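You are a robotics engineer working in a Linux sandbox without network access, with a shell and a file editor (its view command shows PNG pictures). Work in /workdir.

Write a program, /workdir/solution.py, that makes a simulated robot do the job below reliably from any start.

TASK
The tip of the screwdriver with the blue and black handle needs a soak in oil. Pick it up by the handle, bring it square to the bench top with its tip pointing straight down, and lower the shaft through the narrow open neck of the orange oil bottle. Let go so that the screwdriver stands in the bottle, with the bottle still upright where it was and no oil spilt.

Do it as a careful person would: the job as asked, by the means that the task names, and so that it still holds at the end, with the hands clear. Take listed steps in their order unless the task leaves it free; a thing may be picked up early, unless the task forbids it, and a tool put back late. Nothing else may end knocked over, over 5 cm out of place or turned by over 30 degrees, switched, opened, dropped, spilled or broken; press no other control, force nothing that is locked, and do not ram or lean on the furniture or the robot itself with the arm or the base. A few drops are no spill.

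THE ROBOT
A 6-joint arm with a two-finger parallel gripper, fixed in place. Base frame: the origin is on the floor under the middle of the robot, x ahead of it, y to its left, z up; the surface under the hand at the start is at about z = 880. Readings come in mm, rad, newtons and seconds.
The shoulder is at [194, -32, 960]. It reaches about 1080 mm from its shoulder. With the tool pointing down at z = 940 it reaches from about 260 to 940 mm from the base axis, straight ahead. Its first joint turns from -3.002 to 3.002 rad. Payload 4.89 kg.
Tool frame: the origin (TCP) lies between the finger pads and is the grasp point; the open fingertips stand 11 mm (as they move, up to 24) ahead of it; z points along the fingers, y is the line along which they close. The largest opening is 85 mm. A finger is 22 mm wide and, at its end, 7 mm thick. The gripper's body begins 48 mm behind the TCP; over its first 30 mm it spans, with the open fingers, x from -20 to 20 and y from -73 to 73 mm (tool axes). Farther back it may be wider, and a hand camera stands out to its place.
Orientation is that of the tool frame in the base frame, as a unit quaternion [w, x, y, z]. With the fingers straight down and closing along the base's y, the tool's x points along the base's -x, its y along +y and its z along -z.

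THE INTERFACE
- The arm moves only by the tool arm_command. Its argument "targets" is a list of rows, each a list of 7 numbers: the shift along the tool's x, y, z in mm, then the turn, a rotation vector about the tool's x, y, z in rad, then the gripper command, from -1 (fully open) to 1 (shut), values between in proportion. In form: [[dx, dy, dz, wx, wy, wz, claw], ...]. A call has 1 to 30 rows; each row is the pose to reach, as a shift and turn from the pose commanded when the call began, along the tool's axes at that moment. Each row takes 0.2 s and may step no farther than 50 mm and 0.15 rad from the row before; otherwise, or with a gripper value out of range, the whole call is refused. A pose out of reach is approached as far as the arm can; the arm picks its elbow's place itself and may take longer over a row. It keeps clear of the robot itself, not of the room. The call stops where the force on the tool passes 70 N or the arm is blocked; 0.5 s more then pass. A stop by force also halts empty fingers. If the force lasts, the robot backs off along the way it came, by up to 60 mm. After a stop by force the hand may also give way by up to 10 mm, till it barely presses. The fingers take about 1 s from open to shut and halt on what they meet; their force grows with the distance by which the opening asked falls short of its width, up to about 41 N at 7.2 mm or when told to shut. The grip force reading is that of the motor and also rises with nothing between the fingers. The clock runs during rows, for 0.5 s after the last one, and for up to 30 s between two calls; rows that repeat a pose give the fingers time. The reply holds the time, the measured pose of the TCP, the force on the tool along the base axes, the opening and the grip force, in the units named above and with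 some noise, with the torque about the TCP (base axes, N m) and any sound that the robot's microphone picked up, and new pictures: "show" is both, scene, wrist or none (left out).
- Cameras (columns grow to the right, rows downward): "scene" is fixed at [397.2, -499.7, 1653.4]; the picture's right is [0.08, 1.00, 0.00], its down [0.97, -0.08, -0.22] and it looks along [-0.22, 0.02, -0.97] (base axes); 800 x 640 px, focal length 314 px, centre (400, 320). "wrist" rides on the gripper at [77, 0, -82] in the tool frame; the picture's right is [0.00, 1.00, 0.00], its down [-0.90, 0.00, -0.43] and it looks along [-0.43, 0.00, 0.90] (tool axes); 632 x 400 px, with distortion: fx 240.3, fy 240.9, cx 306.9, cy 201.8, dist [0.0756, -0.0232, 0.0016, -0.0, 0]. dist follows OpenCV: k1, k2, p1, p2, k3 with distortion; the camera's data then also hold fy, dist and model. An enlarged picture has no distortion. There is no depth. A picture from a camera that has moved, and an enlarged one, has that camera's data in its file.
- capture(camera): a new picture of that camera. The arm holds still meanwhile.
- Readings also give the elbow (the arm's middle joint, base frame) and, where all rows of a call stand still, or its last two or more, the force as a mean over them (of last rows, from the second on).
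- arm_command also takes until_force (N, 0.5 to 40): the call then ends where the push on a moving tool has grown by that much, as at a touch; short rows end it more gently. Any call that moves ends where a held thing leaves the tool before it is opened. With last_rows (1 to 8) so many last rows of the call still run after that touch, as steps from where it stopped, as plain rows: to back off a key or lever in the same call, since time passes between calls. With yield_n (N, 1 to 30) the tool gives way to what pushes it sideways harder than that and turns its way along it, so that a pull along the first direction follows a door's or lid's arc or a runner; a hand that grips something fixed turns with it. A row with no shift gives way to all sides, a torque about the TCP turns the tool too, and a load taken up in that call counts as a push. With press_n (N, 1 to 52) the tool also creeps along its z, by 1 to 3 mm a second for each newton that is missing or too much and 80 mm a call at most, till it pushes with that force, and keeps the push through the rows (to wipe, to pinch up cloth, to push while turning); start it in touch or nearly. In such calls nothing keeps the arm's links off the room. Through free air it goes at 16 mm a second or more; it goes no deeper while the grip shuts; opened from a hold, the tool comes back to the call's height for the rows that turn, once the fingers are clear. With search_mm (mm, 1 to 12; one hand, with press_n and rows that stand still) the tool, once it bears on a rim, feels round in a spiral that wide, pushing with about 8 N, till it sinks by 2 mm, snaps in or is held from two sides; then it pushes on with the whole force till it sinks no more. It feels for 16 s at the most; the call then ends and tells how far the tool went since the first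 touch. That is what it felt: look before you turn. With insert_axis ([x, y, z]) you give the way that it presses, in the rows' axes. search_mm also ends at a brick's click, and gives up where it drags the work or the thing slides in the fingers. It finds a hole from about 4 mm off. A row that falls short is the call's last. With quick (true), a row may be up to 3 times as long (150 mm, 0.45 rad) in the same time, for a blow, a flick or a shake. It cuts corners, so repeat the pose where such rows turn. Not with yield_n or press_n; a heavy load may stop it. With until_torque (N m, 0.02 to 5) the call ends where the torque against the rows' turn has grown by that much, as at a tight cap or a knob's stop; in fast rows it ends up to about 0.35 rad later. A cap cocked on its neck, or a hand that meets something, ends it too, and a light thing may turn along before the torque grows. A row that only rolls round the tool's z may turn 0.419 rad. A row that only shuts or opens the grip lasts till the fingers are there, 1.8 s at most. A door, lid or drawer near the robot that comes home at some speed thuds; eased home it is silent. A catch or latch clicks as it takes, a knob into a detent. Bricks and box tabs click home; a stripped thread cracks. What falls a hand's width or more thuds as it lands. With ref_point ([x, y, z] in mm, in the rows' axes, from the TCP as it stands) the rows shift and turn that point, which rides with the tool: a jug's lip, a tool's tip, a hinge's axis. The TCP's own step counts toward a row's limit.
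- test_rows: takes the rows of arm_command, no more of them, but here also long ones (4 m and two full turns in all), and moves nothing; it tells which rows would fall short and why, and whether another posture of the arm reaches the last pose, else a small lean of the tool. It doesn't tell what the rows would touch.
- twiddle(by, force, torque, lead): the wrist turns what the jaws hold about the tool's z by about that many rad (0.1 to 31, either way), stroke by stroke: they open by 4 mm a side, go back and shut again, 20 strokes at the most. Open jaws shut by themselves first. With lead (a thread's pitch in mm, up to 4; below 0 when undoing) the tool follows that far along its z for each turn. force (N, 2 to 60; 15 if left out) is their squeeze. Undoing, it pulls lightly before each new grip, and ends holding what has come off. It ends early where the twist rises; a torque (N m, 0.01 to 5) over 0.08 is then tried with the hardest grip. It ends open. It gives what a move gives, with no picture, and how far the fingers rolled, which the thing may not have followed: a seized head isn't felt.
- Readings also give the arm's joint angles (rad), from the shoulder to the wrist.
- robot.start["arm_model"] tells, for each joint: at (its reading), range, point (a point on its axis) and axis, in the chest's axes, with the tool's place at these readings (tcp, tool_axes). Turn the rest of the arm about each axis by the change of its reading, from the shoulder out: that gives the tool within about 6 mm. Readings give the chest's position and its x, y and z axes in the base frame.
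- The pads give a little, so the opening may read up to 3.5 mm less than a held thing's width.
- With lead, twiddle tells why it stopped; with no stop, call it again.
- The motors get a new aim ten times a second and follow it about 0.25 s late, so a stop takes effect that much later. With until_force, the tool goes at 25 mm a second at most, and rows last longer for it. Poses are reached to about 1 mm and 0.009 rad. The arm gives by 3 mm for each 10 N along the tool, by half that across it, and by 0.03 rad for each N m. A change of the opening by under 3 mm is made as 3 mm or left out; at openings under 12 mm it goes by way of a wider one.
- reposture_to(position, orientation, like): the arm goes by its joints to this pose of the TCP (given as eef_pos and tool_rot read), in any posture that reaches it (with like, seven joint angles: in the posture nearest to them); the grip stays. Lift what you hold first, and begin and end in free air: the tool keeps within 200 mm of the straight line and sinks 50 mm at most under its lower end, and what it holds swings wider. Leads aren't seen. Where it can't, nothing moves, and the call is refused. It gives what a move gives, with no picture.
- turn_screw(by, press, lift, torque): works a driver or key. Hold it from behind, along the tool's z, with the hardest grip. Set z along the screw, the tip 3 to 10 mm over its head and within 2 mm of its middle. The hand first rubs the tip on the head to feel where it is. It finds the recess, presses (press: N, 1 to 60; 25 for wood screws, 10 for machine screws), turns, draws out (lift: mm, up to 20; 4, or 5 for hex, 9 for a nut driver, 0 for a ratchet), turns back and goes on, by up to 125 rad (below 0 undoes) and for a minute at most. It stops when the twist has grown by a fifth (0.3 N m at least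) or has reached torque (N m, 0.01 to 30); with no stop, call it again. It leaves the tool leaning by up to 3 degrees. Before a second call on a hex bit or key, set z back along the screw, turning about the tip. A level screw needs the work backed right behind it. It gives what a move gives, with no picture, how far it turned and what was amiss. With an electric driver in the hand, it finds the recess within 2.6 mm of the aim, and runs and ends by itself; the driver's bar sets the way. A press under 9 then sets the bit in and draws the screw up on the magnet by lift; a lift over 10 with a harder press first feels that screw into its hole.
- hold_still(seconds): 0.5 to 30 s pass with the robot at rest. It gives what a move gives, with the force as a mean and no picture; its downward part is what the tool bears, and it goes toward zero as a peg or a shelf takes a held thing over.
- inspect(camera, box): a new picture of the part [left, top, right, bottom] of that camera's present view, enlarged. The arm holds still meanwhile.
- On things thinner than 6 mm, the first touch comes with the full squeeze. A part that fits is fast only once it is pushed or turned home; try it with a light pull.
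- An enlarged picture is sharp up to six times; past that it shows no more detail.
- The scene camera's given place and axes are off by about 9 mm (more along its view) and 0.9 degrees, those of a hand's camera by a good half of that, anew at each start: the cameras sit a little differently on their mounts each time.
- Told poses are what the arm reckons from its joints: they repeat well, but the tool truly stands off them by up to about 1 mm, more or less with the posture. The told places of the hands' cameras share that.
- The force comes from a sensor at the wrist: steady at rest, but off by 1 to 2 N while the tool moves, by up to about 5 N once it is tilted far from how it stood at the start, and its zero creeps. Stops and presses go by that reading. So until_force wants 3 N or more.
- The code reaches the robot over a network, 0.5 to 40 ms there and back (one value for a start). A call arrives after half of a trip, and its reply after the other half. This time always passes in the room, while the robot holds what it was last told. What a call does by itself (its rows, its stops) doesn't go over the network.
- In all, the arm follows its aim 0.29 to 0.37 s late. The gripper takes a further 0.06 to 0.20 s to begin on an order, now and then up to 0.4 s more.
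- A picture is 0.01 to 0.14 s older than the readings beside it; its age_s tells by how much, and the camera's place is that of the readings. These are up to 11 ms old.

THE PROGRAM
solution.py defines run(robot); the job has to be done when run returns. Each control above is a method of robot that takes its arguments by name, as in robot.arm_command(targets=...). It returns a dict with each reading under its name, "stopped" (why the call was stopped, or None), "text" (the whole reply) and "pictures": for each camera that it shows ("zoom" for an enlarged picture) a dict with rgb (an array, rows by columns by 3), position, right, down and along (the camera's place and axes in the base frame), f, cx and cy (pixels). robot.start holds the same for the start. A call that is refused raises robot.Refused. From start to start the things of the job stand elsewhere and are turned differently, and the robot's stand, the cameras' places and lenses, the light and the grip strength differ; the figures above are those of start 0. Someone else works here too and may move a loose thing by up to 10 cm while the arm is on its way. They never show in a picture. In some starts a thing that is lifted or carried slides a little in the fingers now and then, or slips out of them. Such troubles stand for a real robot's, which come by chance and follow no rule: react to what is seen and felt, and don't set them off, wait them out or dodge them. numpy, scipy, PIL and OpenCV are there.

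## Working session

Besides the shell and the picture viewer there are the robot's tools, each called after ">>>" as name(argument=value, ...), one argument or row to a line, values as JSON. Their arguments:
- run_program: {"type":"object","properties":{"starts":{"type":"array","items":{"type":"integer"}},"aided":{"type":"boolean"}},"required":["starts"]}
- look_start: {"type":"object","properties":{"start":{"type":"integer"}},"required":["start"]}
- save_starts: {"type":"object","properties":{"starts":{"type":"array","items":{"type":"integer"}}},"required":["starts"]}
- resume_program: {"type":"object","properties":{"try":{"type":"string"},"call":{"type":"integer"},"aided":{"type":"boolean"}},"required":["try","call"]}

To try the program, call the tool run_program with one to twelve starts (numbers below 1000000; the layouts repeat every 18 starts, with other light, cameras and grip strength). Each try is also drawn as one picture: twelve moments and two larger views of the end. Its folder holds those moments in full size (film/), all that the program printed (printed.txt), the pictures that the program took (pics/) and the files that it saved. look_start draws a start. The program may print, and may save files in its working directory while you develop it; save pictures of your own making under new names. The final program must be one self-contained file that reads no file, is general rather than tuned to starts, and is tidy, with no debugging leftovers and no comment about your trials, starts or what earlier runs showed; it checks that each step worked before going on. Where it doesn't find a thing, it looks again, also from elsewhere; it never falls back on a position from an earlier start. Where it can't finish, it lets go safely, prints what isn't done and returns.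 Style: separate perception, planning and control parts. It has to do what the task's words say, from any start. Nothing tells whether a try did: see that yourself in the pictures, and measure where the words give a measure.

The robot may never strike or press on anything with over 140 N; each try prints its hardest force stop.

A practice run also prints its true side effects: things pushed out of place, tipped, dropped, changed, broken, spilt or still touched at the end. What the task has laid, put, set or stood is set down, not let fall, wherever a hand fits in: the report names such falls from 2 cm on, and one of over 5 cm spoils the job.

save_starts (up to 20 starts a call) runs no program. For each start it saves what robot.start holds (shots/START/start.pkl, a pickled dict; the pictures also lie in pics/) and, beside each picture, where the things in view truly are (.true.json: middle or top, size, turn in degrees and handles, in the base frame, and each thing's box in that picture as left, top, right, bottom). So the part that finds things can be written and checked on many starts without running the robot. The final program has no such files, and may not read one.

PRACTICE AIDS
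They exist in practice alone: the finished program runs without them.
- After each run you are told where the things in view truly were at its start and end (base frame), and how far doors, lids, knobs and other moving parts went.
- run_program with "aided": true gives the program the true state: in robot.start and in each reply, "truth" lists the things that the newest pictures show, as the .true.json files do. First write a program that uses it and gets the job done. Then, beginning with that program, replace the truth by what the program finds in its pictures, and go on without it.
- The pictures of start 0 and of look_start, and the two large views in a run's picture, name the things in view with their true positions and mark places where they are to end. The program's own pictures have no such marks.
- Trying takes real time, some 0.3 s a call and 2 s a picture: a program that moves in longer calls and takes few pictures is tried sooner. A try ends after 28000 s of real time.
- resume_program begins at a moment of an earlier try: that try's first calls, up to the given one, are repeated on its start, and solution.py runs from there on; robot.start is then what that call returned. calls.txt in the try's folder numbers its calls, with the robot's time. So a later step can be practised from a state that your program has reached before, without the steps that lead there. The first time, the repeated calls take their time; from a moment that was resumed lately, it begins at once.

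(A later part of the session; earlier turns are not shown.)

View /workdir/m0.jpg

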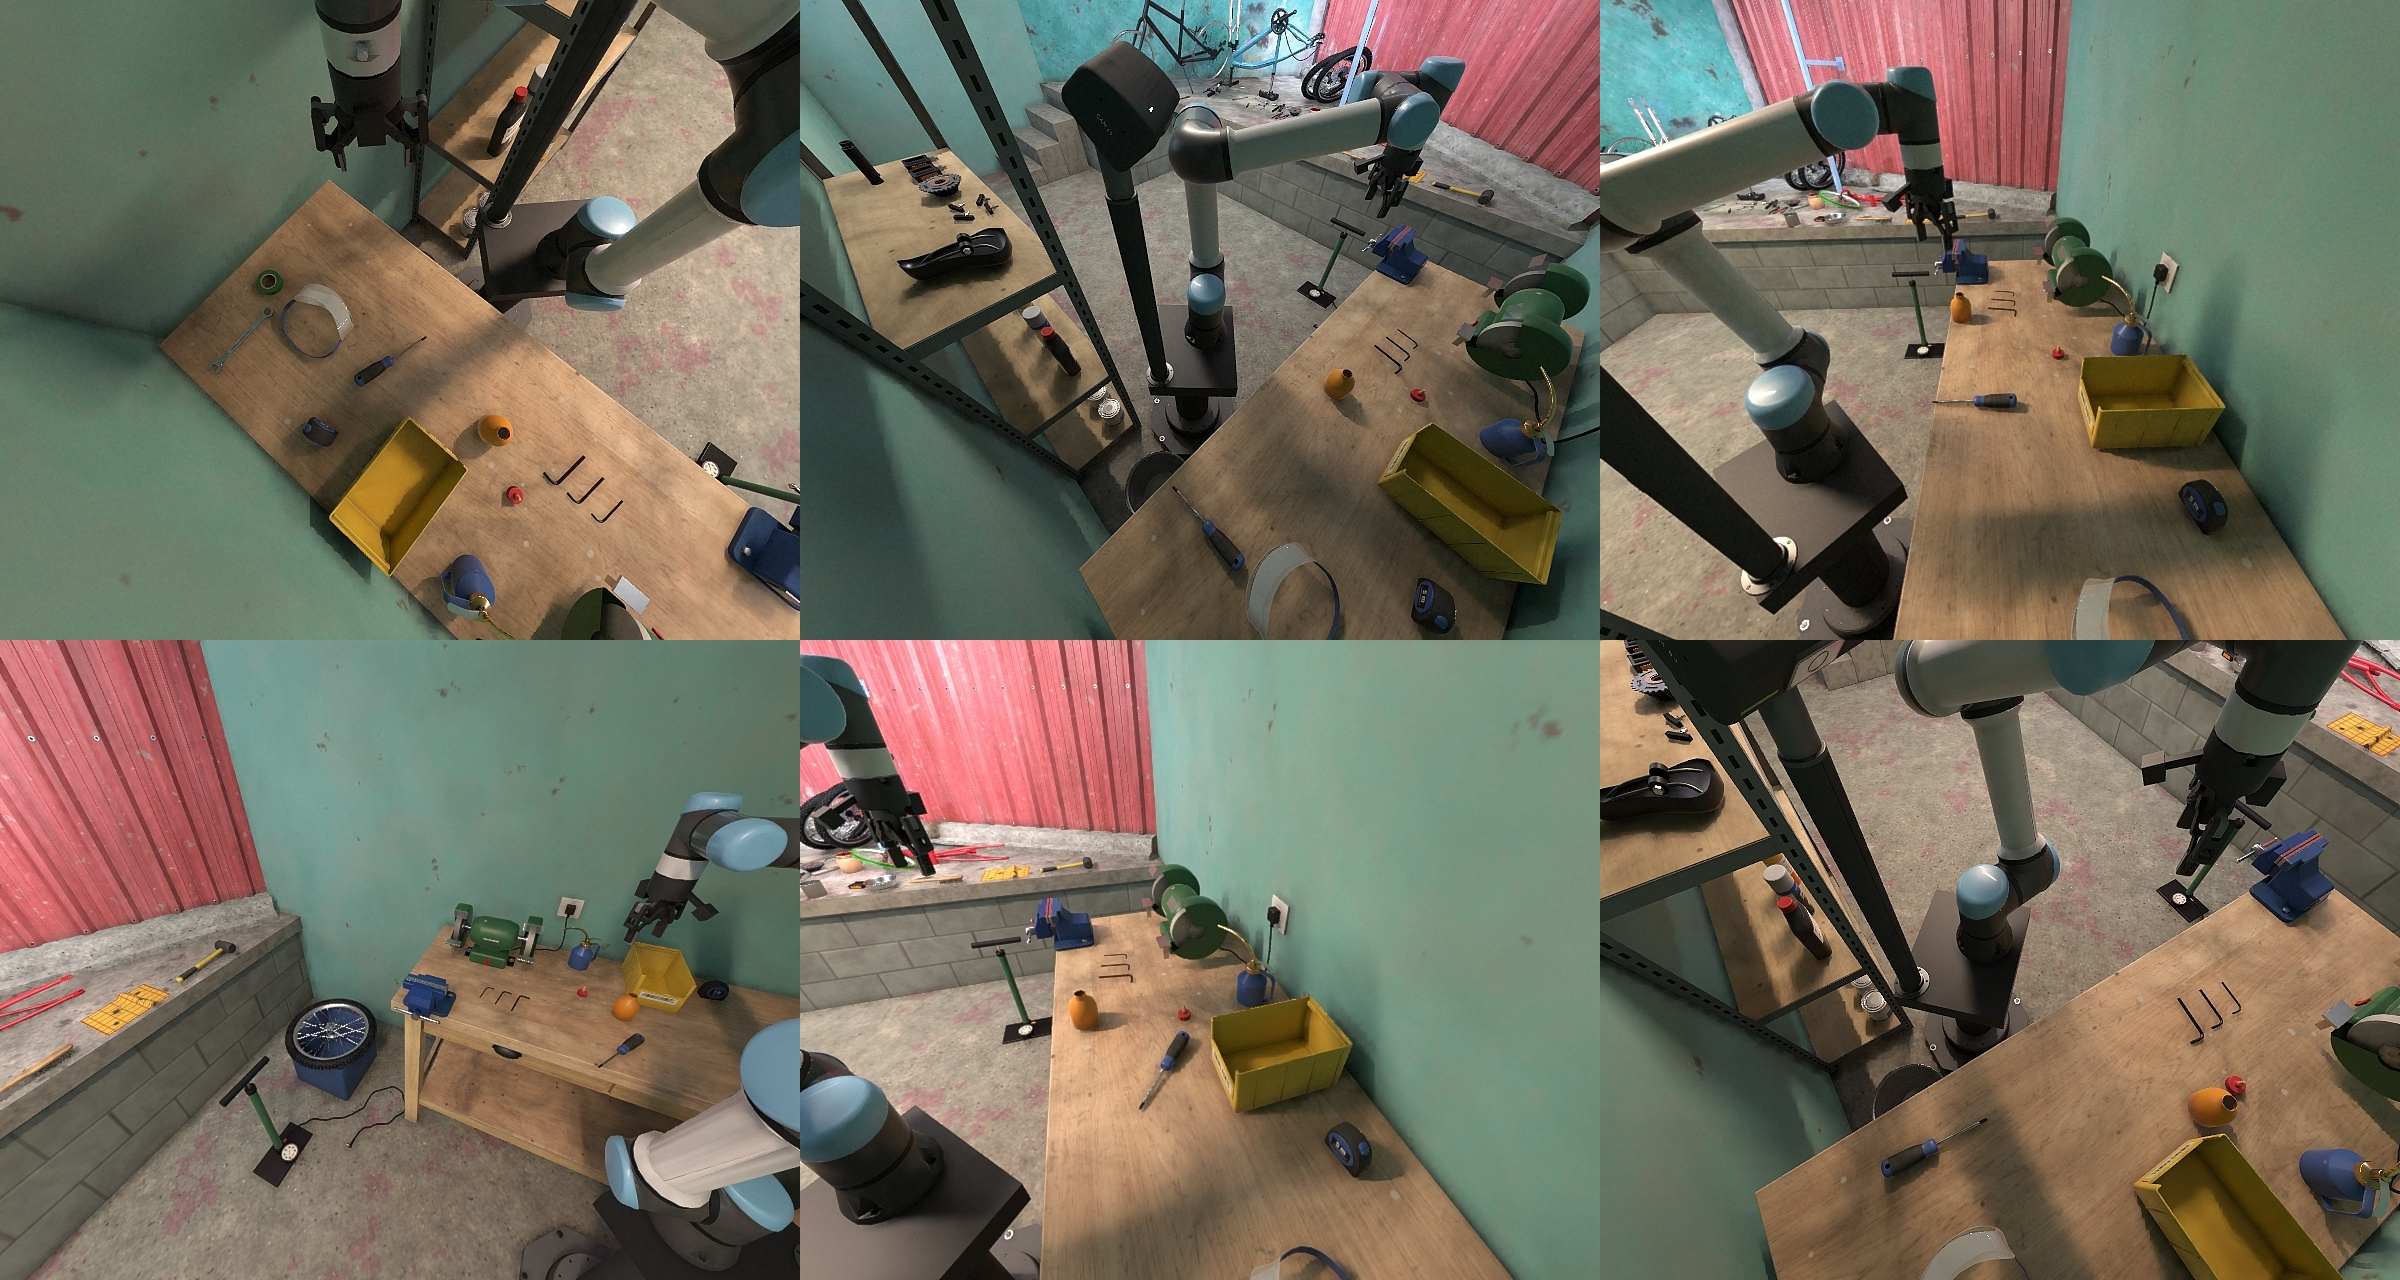

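View /workdir/m1.jpg

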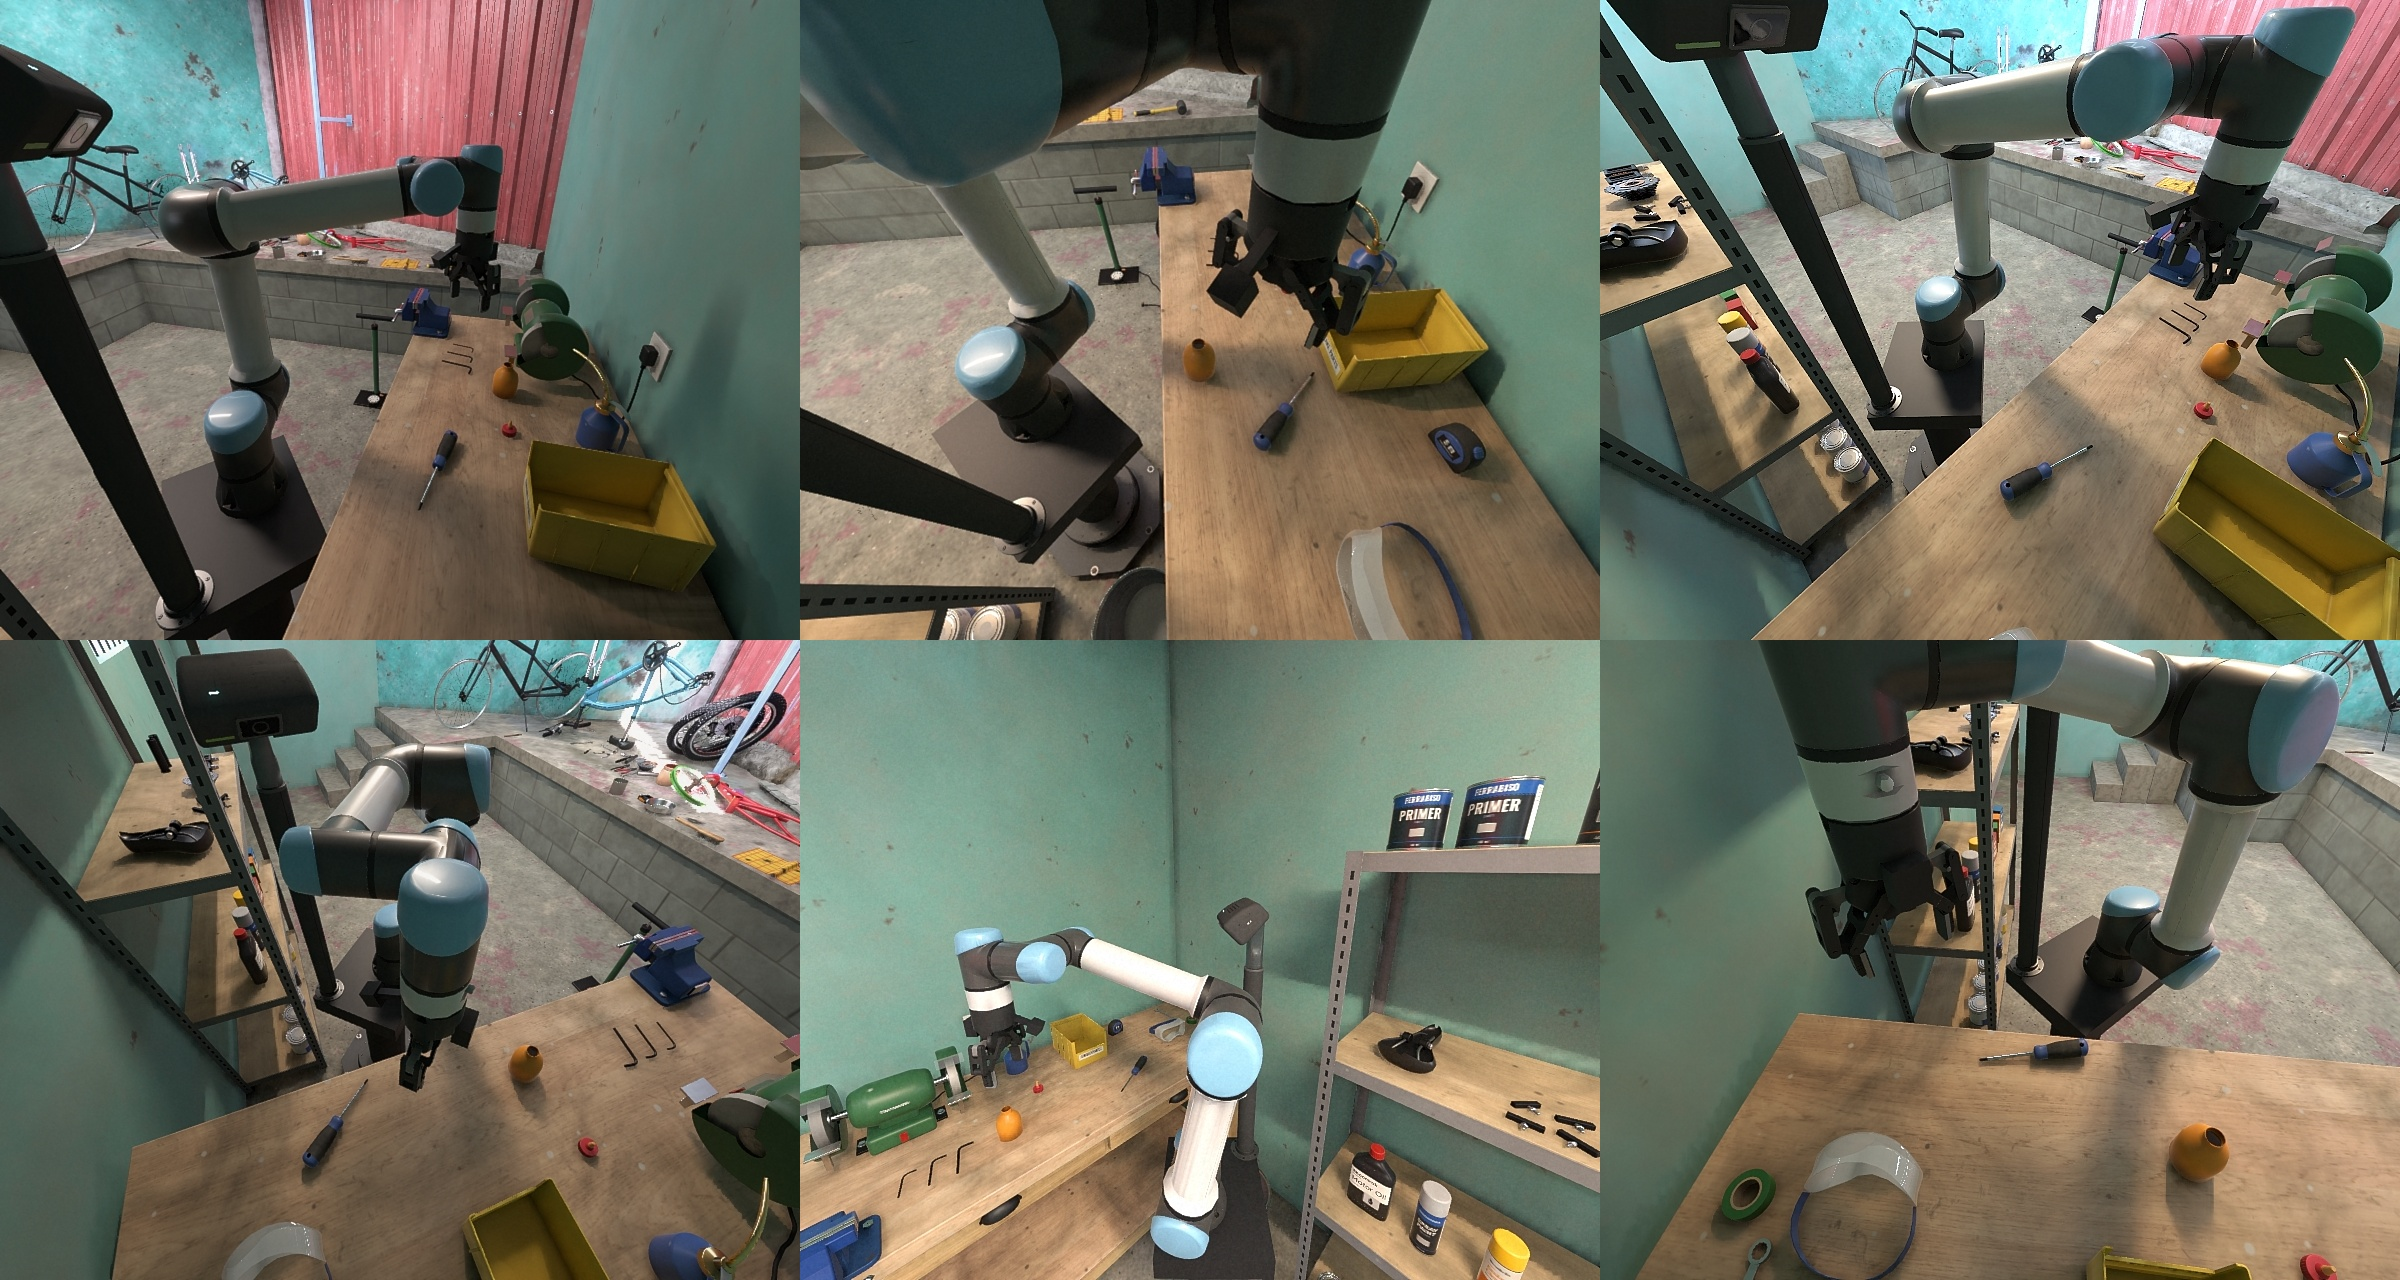

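View /workdir/m2.jpg

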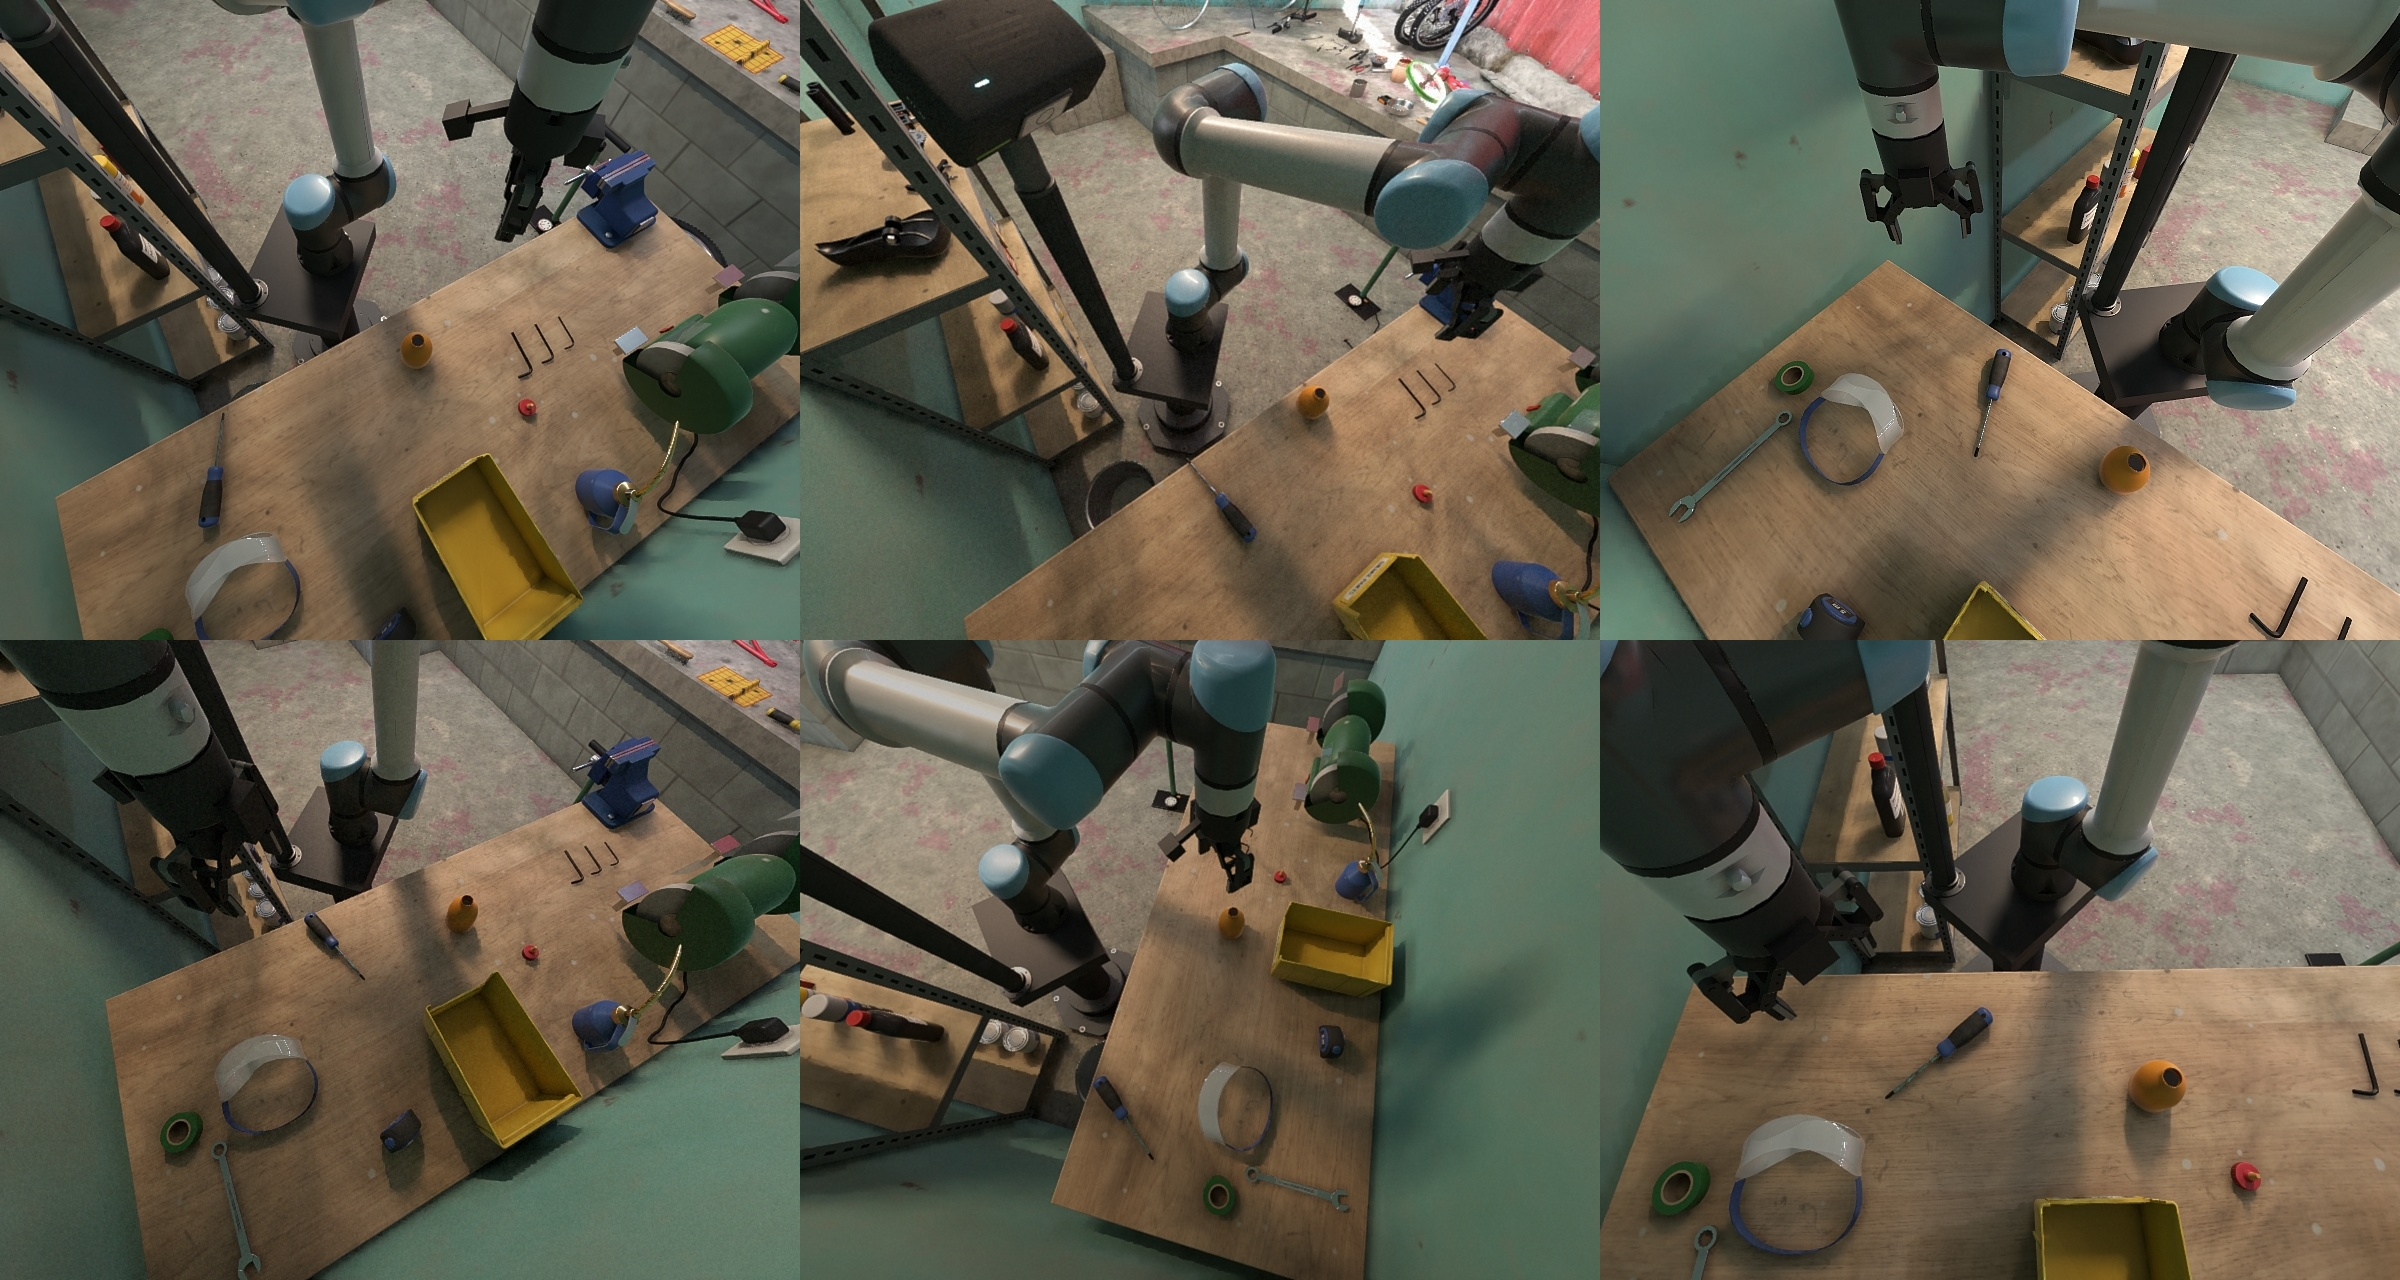

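```bash
mkdir -p /workdir/dev; cd /workdir; cat > dev/base.py <<'E'
import numpy as np, pickle, time
from scipy.spatial.transform import Rotation as Rot
def quat2R(q): return Rot.from_quat([q[1],q[2],q[3],q[0]]).as_matrix()
class Arm:
    def __init__(s,robot):
        s.r=robot; s.last=robot.start; s.claw=-1.; s.log=[]
    @property
    def p(s): return np.array(s.last['eef_pos'],float)
    @property
    def R(s): return quat2R(s.last['tool_rot'])
    def rows(s,p,R,step=40,turn=0.12):
        d=s.R.T@(np.array(p,float)-s.p); w=Rot.from_matrix(s.R.T@R).as_rotvec()
        n=int(max(1,np.ceil(np.linalg.norm(d)/step),np.ceil(np.linalg.norm(w)/turn)))
        return [[*(d*k/n),*(w*k/n),s.claw] for k in range(1,n+1)]
    def go(s,p,R=None,step=40,turn=0.12,**kw):
        if R is None: R=s.R
        while True:
            rows=s.rows(p,R,step,turn)
            s.last=s.r.arm_command(targets=[[float(x) for x in r] for r in rows[:30]],**kw)
            if len(rows)<=30 or s.last['stopped']: break
        print('go',np.round(p,1),'->',s.last['eef_pos'],s.last['stopped'],s.last['force'],s.last['joint angles'])
        return s.last
    def grip(s,c,n=1):
        s.claw=c; s.last=s.r.arm_command(targets=[[0,0,0,0,0,0,c]]*n); print('grip',s.last['opening'],s.last['grip_force'],s.last['force'],s.last['torque'])
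    def snap(s,tag,cam='wrist',box=None):
        r=s.r.capture(camera=cam) if box is None else s.r.inspect(camera=cam,box=[int(b) for b in box])
        pic=list(r['pictures'].values())[0]
        s.log.append(dict(tag=tag,pic=pic,p=s.p,R=s.R,last={k:v for k,v in s.last.items() if k!='pictures'},truth=r.get('truth')))
        pickle.dump(s.log,open('log.pkl','wb'))
        return pic
def proj(pic,P):
    d=np.array(P,float)-pic['position']; x=d@pic['right']/(d@pic['along']); y=d@pic['down']/(d@pic['along'])
    if 'dist' in pic:
        k1,k2,p1,p2,k3=pic['dist']; r2=x*x+y*y; g=1+k1*r2+k2*r2*r2
        x,y=x*g+2*p1*x*y+p2*(r2+2*x*x),y*g+p1*(r2+2*y*y)+2*p2*x*y
    return np.array([pic['cx']+pic['f']*x,pic['cy']+pic.get('fy',pic['f'])*y])
def toolR(yaw,alpha):
    d=np.array([np.cos(yaw),np.sin(yaw),0]); up=np.array([0,0,1.])
    z=d*np.sin(alpha)-up*np.cos(alpha); x=d*np.cos(alpha)+up*np.sin(alpha)
    return np.stack([x,np.cross(z,x),z],1)
def boxat(pic,P,w,h=None):
    h=h or w; c=proj(pic,P); H,W=pic['rgb'].shape[:2]
    l=np.clip(c[0]-w/2,0,W-w); t=np.clip(c[1]-h/2,0,H-h)
    return [l,t,l+w,t+h]
E
cat > dev/ex1.py <<'E'
def run(robot):
    a=Arm(robot); T={t['name']:t for t in robot.start['truth']} if isinstance(robot.start['truth'],list) else {t['name']:t for t in robot.start['truth']['things']}
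    sd=T['cross screwdriver']; b=np.array(T['oil bottle']['centre']); c=np.array(sd['centre']); yaw=np.radians(sd['yaw']); h=np.array(sd['handles'][0])
    sc=robot.start['pictures']['scene']
    a.snap('hand_scene','scene',[280,0,480,200])
    # camera straight over the screwdriver
    R=toolR(yaw+np.pi/2,np.radians(25.5))
    cam=np.array([77,0,-82.])
    a.go(c+[0,0,230]-R@cam,R)
    w=a.snap('sd_top'); 
    a.snap('sd_top_z',box=boxat(w,c,260,160))
    a.snap('sd_handle_z',box=boxat(w,h,140,90))
    a.snap('sd_shaft_z',box=boxat(w,2*c-h,140,90))
    a.go(a.p+[0,0,100])
    a.go(b+[0,0,260]-R@cam,R)
    w=a.snap('b_top'); a.snap('b_top_z',box=boxat(w,b,105,105))
    R=toolR(np.radians(45),np.radians(65))
    a.go(b+[0,0,200]-R[:,0]*0-np.array([.707,.707,0])*150,R)
    a.go(b+[0,0,90]-np.array([.707,.707,0])*150,R)
    w=a.snap('b_side'); a.snap('b_side_z',box=boxat(w,b,140,140))
    s=a.snap('scene','scene'); a.snap('scene_hand','scene',boxat(s,a.p-R[:,2]*100,260,260))
    print(a.last['text'])
    print(robot.test_rows(targets=[[0,0,900,0,0,0,-1]]))
    print(robot.test_rows(targets=[[0,0,10,0,0,0,-1]]))
    print(robot.test_rows(targets=[[0,0,-10,0,0,3,-1],[0,0,-10,0,0,-3,-1]]))
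E
cat dev/base.py dev/ex1.py > solution.py
```

```text
(no output)
```

>>> run_program(
  starts=[0],
  aided=true,
)

```text
start 0: the program ran to its end; ended at 13 s after 19 calls; force stops 0; side effects: none; picture: runs/002_start0/film.png
truly, at the start (base frame, mm): cross screwdriver middle [328.0, -517.0, 895.0], turned 119.0 degrees; oil bottle middle [507.0, -299.0, 927.0], turned 129.0 degrees; safety goggles middle [224.0, -691.0, 917.0], turned -135.0 degrees
truly, at the end (base frame, mm): cross screwdriver middle [328.0, -517.0, 895.0], turned 119.0 degrees; oil bottle middle [507.0, -299.0, 927.0], turned 129.0 degrees; spares bin middle [592.0, -521.0, 942.0], turned -135.0 degrees; nozzle cap middle [651.0, -268.0, 899.0], turned -45.0 degrees; tape measure middle [479.0, -690.0, 913.0], turned -125.0 degrees; safety goggles middle [224.0, -691.0, 917.0], turned -135.0 degrees; 6 mm hex key middle [600.0, -145.0, 883.0], turned 125.0 degrees; oil can middle [804.0, -365.0, 973.0], turned -105.0 degrees; 5 mm hex key middle [647.0, -105.0, 883.0], turned 125.0 degrees
'size': [72.0, 32.0, 67.0], 'yaw': -125.0, 'tilt': 1, 'foot_top_z': [880.0, 947.0]}, {'name': 'safety goggles', 'centre': [224.0, -691.0, 917.0], 'size': [164.0, 159.0, 76.0], 'yaw': -135.0, 'tilt': 1, 'foot_top_z': [879.0, 956.0]}, {'name': '6 mm hex key', 'centre': [600.0, -145.0, 883.0], 'size': [105.0, 44.0, 9.0], 'yaw': 125.0, 'tilt': 0, 'foot_top_z': [879.0, 888.0]}, {'name': 'oil can', 'centre': [804.0, -365.0, 973.0], 'size': [186.0, 78.0, 186.0], 'yaw': -105.0, 'tilt': 0, 'foot_top_z': [880.0, 1066.0], 'handles': [[781.0, -453.0, 940.0]]}, {'name': '5 mm hex key', 'centre': [647.0, -105.0, 883.0], 'size': [92.0, 38.0, 8.0], 'yaw': 125.0, 'tilt': 0,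 'foot_top_z': [879.0, 887.0]}], 'pictures': {}}
{'stopped': None, 'text': 'would fall short: row 1, 2 (row 1: joint 6 at its end (1 is at the shoulder); short by 1.0 mm and 0.384 rad; another posture of the arm reaches the last pose)', 'would fall short': 'row 1, 2 (row 1: joint 6 at its end (1 is at the shoulder); short by 1.0 mm and 0.384 rad; another posture of the arm reaches the last pose)', 'truth': [{'name': 'cross screwdriver', 'centre': [328.0, -517.0, 895.0], 'size': [204.0, 34.0, 31.0], 'yaw': 119.0, 'tilt': 0, 'foot_top_z': [880.0, 911.0], 'handles': [[355.0, -566.0, 895.0]]}, {'name': 'oil bottle', 'centre': [507.0, -299.0, 927.0], 'size': [66.0, 64.0, 94.0], 'yaw': 129.0, 'tilt': 0, 'foot_top_z': [880.0, 974.0]}, {'name': 'spares bin', 'centre': [592.0, -521.0, 942.0], 'size': [150.0, 235.0, 125.0], 'yaw': -135.0, 'tilt': 0, 'foot_top_z': [880.0, 1005.0], 'handles': [[511.0, -440.0, 945.0]]}, {'name': 'nozzle cap', 'centre': [651.0, -268.0, 899.0], 'size': [34.0, 34.0, 38.0], 'yaw': -45.0, 'tilt': 0, 'foot_top_z': [880.0, 918.0]}, {'name': 'tape measure', 'centre': [479.0, -690.0, 913.0], 'size': [72.0, 32.0, 67.0], 'yaw': -125.0, 'tilt': 1, 'foot_top_z': [880.0, 947.0]}, {'name': 'safety goggles', 'centre': [224.0, -691.0, 917.0], 'size': [164.0, 159.0, 76.0], 'yaw': -135.0, 'tilt': 1, 'foot_top_z': [879.0, 956.0]}, {'name': '6 mm hex key', 'centre': [600.0, -145.0, 883.0], 'size': [105.0, 44.0, 9.0], 'yaw': 125.0, 'tilt': 0, 'foot_top_z': [879.0, 888.0]}, {'name': 'oil can', 'centre': [804.0, -365.0, 973.0], 'size': [186.0, 78.0, 186.0], 'yaw': -105.0, 'tilt': 0, 'foot_top_z': [880.0, 1066.0], 'handles': [[781.0, -453.0, 940.0]]}, {'name': '5 mm hex key', 'centre': [647.0, -105.0, 883.0], 'size': [92.0, 38.0, 8.0], 'yaw': 125.0, 'tilt': 0, 'foot_top_z':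 [879.0, 887.0]}], 'pictures': {}}
```

```bash
cd /workdir/runs/002_start0; ls . pics; cut -c1-420 printed.txt; cat calls.txt | cut -c1-150; cd /workdir; python3 -c "
import pickle,cv2,numpy as np
L=pickle.load(open('runs/002_start0/log.pkl','rb'))
for e in L:
    p=e['pic']; print(e['tag'],p['rgb'].shape,p['f'],p['cx'],p['cy'],p['position'],p['along'],p.get('dist'))
    cv2.imwrite('pics/'+e['tag']+'.png',p['rgb'][:,:,::-1])
"
```

```text
.:
calls.txt
film
film.png
log.pkl
pics
printed.txt
solution.py

pics:
000_scene.json
000_scene.png
000_wrist.json
000_wrist.png
001_zoom.json
001_zoom.png
003_wrist.json
003_wrist.png
004_zoom.json
004_zoom.png
005_zoom.json
005_zoom.png
006_zoom.json
006_zoom.png
010_wrist.json
010_wrist.png
011_zoom.json
011_zoom.png
015_wrist.json
015_wrist.png
016_zoom.json
016_zoom.png
017_scene.json
017_scene.png
018_zoom.json
018_zoom.png
go [ 357.9 -500.4 1017.8] -> [357.8, -500.9, 1017.7] None [0.7, -0.6, 0.0] [-1.086, 0.267, 0.0, 1.656, 1.93, 2.018, -1.592]
go [ 357.8 -500.9 1117.7] -> [357.3, -500.8, 1117.2] None [0.2, -0.5, -0.2] [-1.087, 0.211, 0.0, 1.463, 1.686, 2.014, -1.593]
go [ 536.9 -282.4 1079.8] -> [537.1, -282.4, 1079.9] None [0.2, -0.9, 0.2] [-0.607, 0.267, 0.0, 1.435, 1.494, 1.969, -1.07]
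go [ 401. -405. 1127.] -> [400.4, -405.7, 1126.5] None [2.3, 3.8, 3.2] [-1.48, 0.309, 0.0, 1.403, 0.768, 0.801, 0.471]
go [ 401. -405. 1017.] -> [401.1, -405.5, 1017.5] None [1.8, 3.1, 3.4] [-1.478, 0.379, 0.0, 1.597, 1.031, 0.801, 0.469]
t: 12.9
eef_pos: [401.1, -405.5, 1017.5]
tool_rot: [-0.208, 0.779, 0.323, 0.496]
force: [1.8, 3.1, 3.4]
torque: [-0.49, 0.46, -0.12]
opening: 85.1
grip_force: 0.0
joint angles: [-1.478, 0.379, 0.0, 1.597, 1.031, 0.801, 0.469]
elbow: [81.0, -156.1, 1354.9]
joints allow a turn about the tool's z of: [2.443, -3.491]
chest position: [0.1, -0.0, 960.0]
chest axes: [[1.0, 0.0, 0.0], [0.0, 1.0, 0.0], [0.0, 0.0, 1.0]]
{'stopped': None, 'text': 'every row is in reach', 'every row is in reach': '', 'truth': [{'name': 'cross screwdriver', 'centre': [328.0, -517.0, 895.0], 'size': [204.0, 34.0, 31.0], 'yaw': 119.0, 'tilt': 0, 'foot_top_z': [880.0, 911.0], 'handles': [[355.0, -566.0, 895.0]]}, {'name': 'oil bottle', 'centre': [507.0, -299.0, 927.0], 'size': [66.0, 64.0, 94.0], 'yaw': 129.0, 'tilt': 0, 'foot_top_z': [880.0, 974.0]}, {'n
{'stopped': None, 'text': 'every row is in reach', 'every row is in reach': '', 'truth': [{'name': 'cross screwdriver', 'centre': [328.0, -517.0, 895.0], 'size': [204.0, 34.0, 31.0], 'yaw': 119.0, 'tilt': 0, 'foot_top_z': [880.0, 911.0], 'handles': [[355.0, -566.0, 895.0]]}, {'name': 'oil bottle', 'centre': [507.0, -299.0, 927.0], 'size': [66.0, 64.0, 94.0], 'yaw': 129.0, 'tilt': 0, 'foot_top_z': [880.0, 974.0]}, {'n
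{'stopped': None, 'text': 'would fall short: row 1, 2 (row 1: joint 6 at its end (1 is at the shoulder); short by 1.0 mm and 0.384 rad; another posture of the arm reaches the last pose)', 'would fall short': 'row 1, 2 (row 1: joint 6 at its end (1 is at the shoulder); short by 1.0 mm and 0.384 rad; another posture of the arm reaches the last pose)', 'truth': [{'name': 'cross screwdriver', 'centre': [328.0, -517.0, 89
1 0.0 s inspect
2 2.7 s arm_command
3 2.7 s capture
4 2.7 s inspect
5 2.7 s inspect
6 2.7 s inspect
7 4.0 s arm_command
8 6.2 s arm_command
9 6.2 s capture
10 6.2 s inspect
11 11.6 s arm_command
12 12.9 s arm_command
13 12.9 s capture
14 12.9 s inspect
15 13.0 s capture
16 13.0 s inspect
17 13.0 s test_rows
18 13.0 s test_rows
19 13.1 s test_rows
hand_scene (640, 800, 3) 1005.8 464.0 1024.0 [ 397.2 -499.7 1653.4] [-0.2213  0.0189 -0.975 ] None
sd_top (400, 632, 3) 240.3 306.9 201.8 [ 328.3 -517.2 1124.9] [-0.0017 -0.0013 -1.    ] [ 0.0756 -0.0232  0.0016 -0.      0.    ]
sd_top_z (396, 632, 3) 595.6 315.6 197.6 [ 328.2 -517.3 1124.8] [-0.0015 -0.0012 -1.    ] None
sd_handle_z (396, 632, 3) 1063.0 571.0 201.5 [ 328.1 -517.3 1124.8] [-0.0012 -0.0012 -1.    ] None
sd_shaft_z (396, 632, 3) 1062.0 60.1 197.1 [ 328.  -517.3 1124.8] [-9.0e-04 -1.2e-03 -1.0e+00] None
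b_top (400, 632, 3) 240.3 306.9 201.8 [ 507.5 -298.7 1187.4] [ 1.0e-04 -3.2e-03 -1.0e+00] [ 0.0756 -0.0232  0.0016 -0.      0.    ]
b_top_z (396, 632, 3) 911.5 313.7 199.2 [ 507.6 -298.7 1187.4] [ 3.e-04 -3.e-03 -1.e+00] None
b_side (400, 632, 3) 240.3 306.9 201.8 [ 372.3 -434.9 1122.2] [ 0.4476  0.4536 -0.7707] [ 0.0756 -0.0232  0.0016 -0.      0.    ]
b_side_z (396, 632, 3) 685.8 315.7 256.1 [ 372.3 -434.7 1122.1] [ 0.4479  0.4528 -0.771 ] None
scene (640, 800, 3) 314.3 400.0 320.0 [ 397.2 -499.7 1653.4] [-0.2213  0.0189 -0.975 ] None
scene_hand (640, 800, 3) 773.7 368.0 228.9 [ 397.2 -499.7 1653.4] [-0.2213  0.0189 -0.975 ] None
```

```bash
cd /workdir; python3 -c "
import cv2,numpy as np
r=lambda n:cv2.resize(cv2.imread('pics/'+n+'.png'),(632,400))
cv2.imwrite('m0.jpg',np.vstack([np.hstack([r('sd_top'),r('sd_top_z')]),np.hstack([r('sd_handle_z'),r('sd_shaft_z')]),np.hstack([r('b_top_z'),r('b_side_z')])]),[1,92])
cv2.imwrite('m1.jpg',np.hstack([cv2.imread('pics/hand_scene.png'),cv2.imread('pics/scene_hand.png')]))
"
```

```text
(no output)
```

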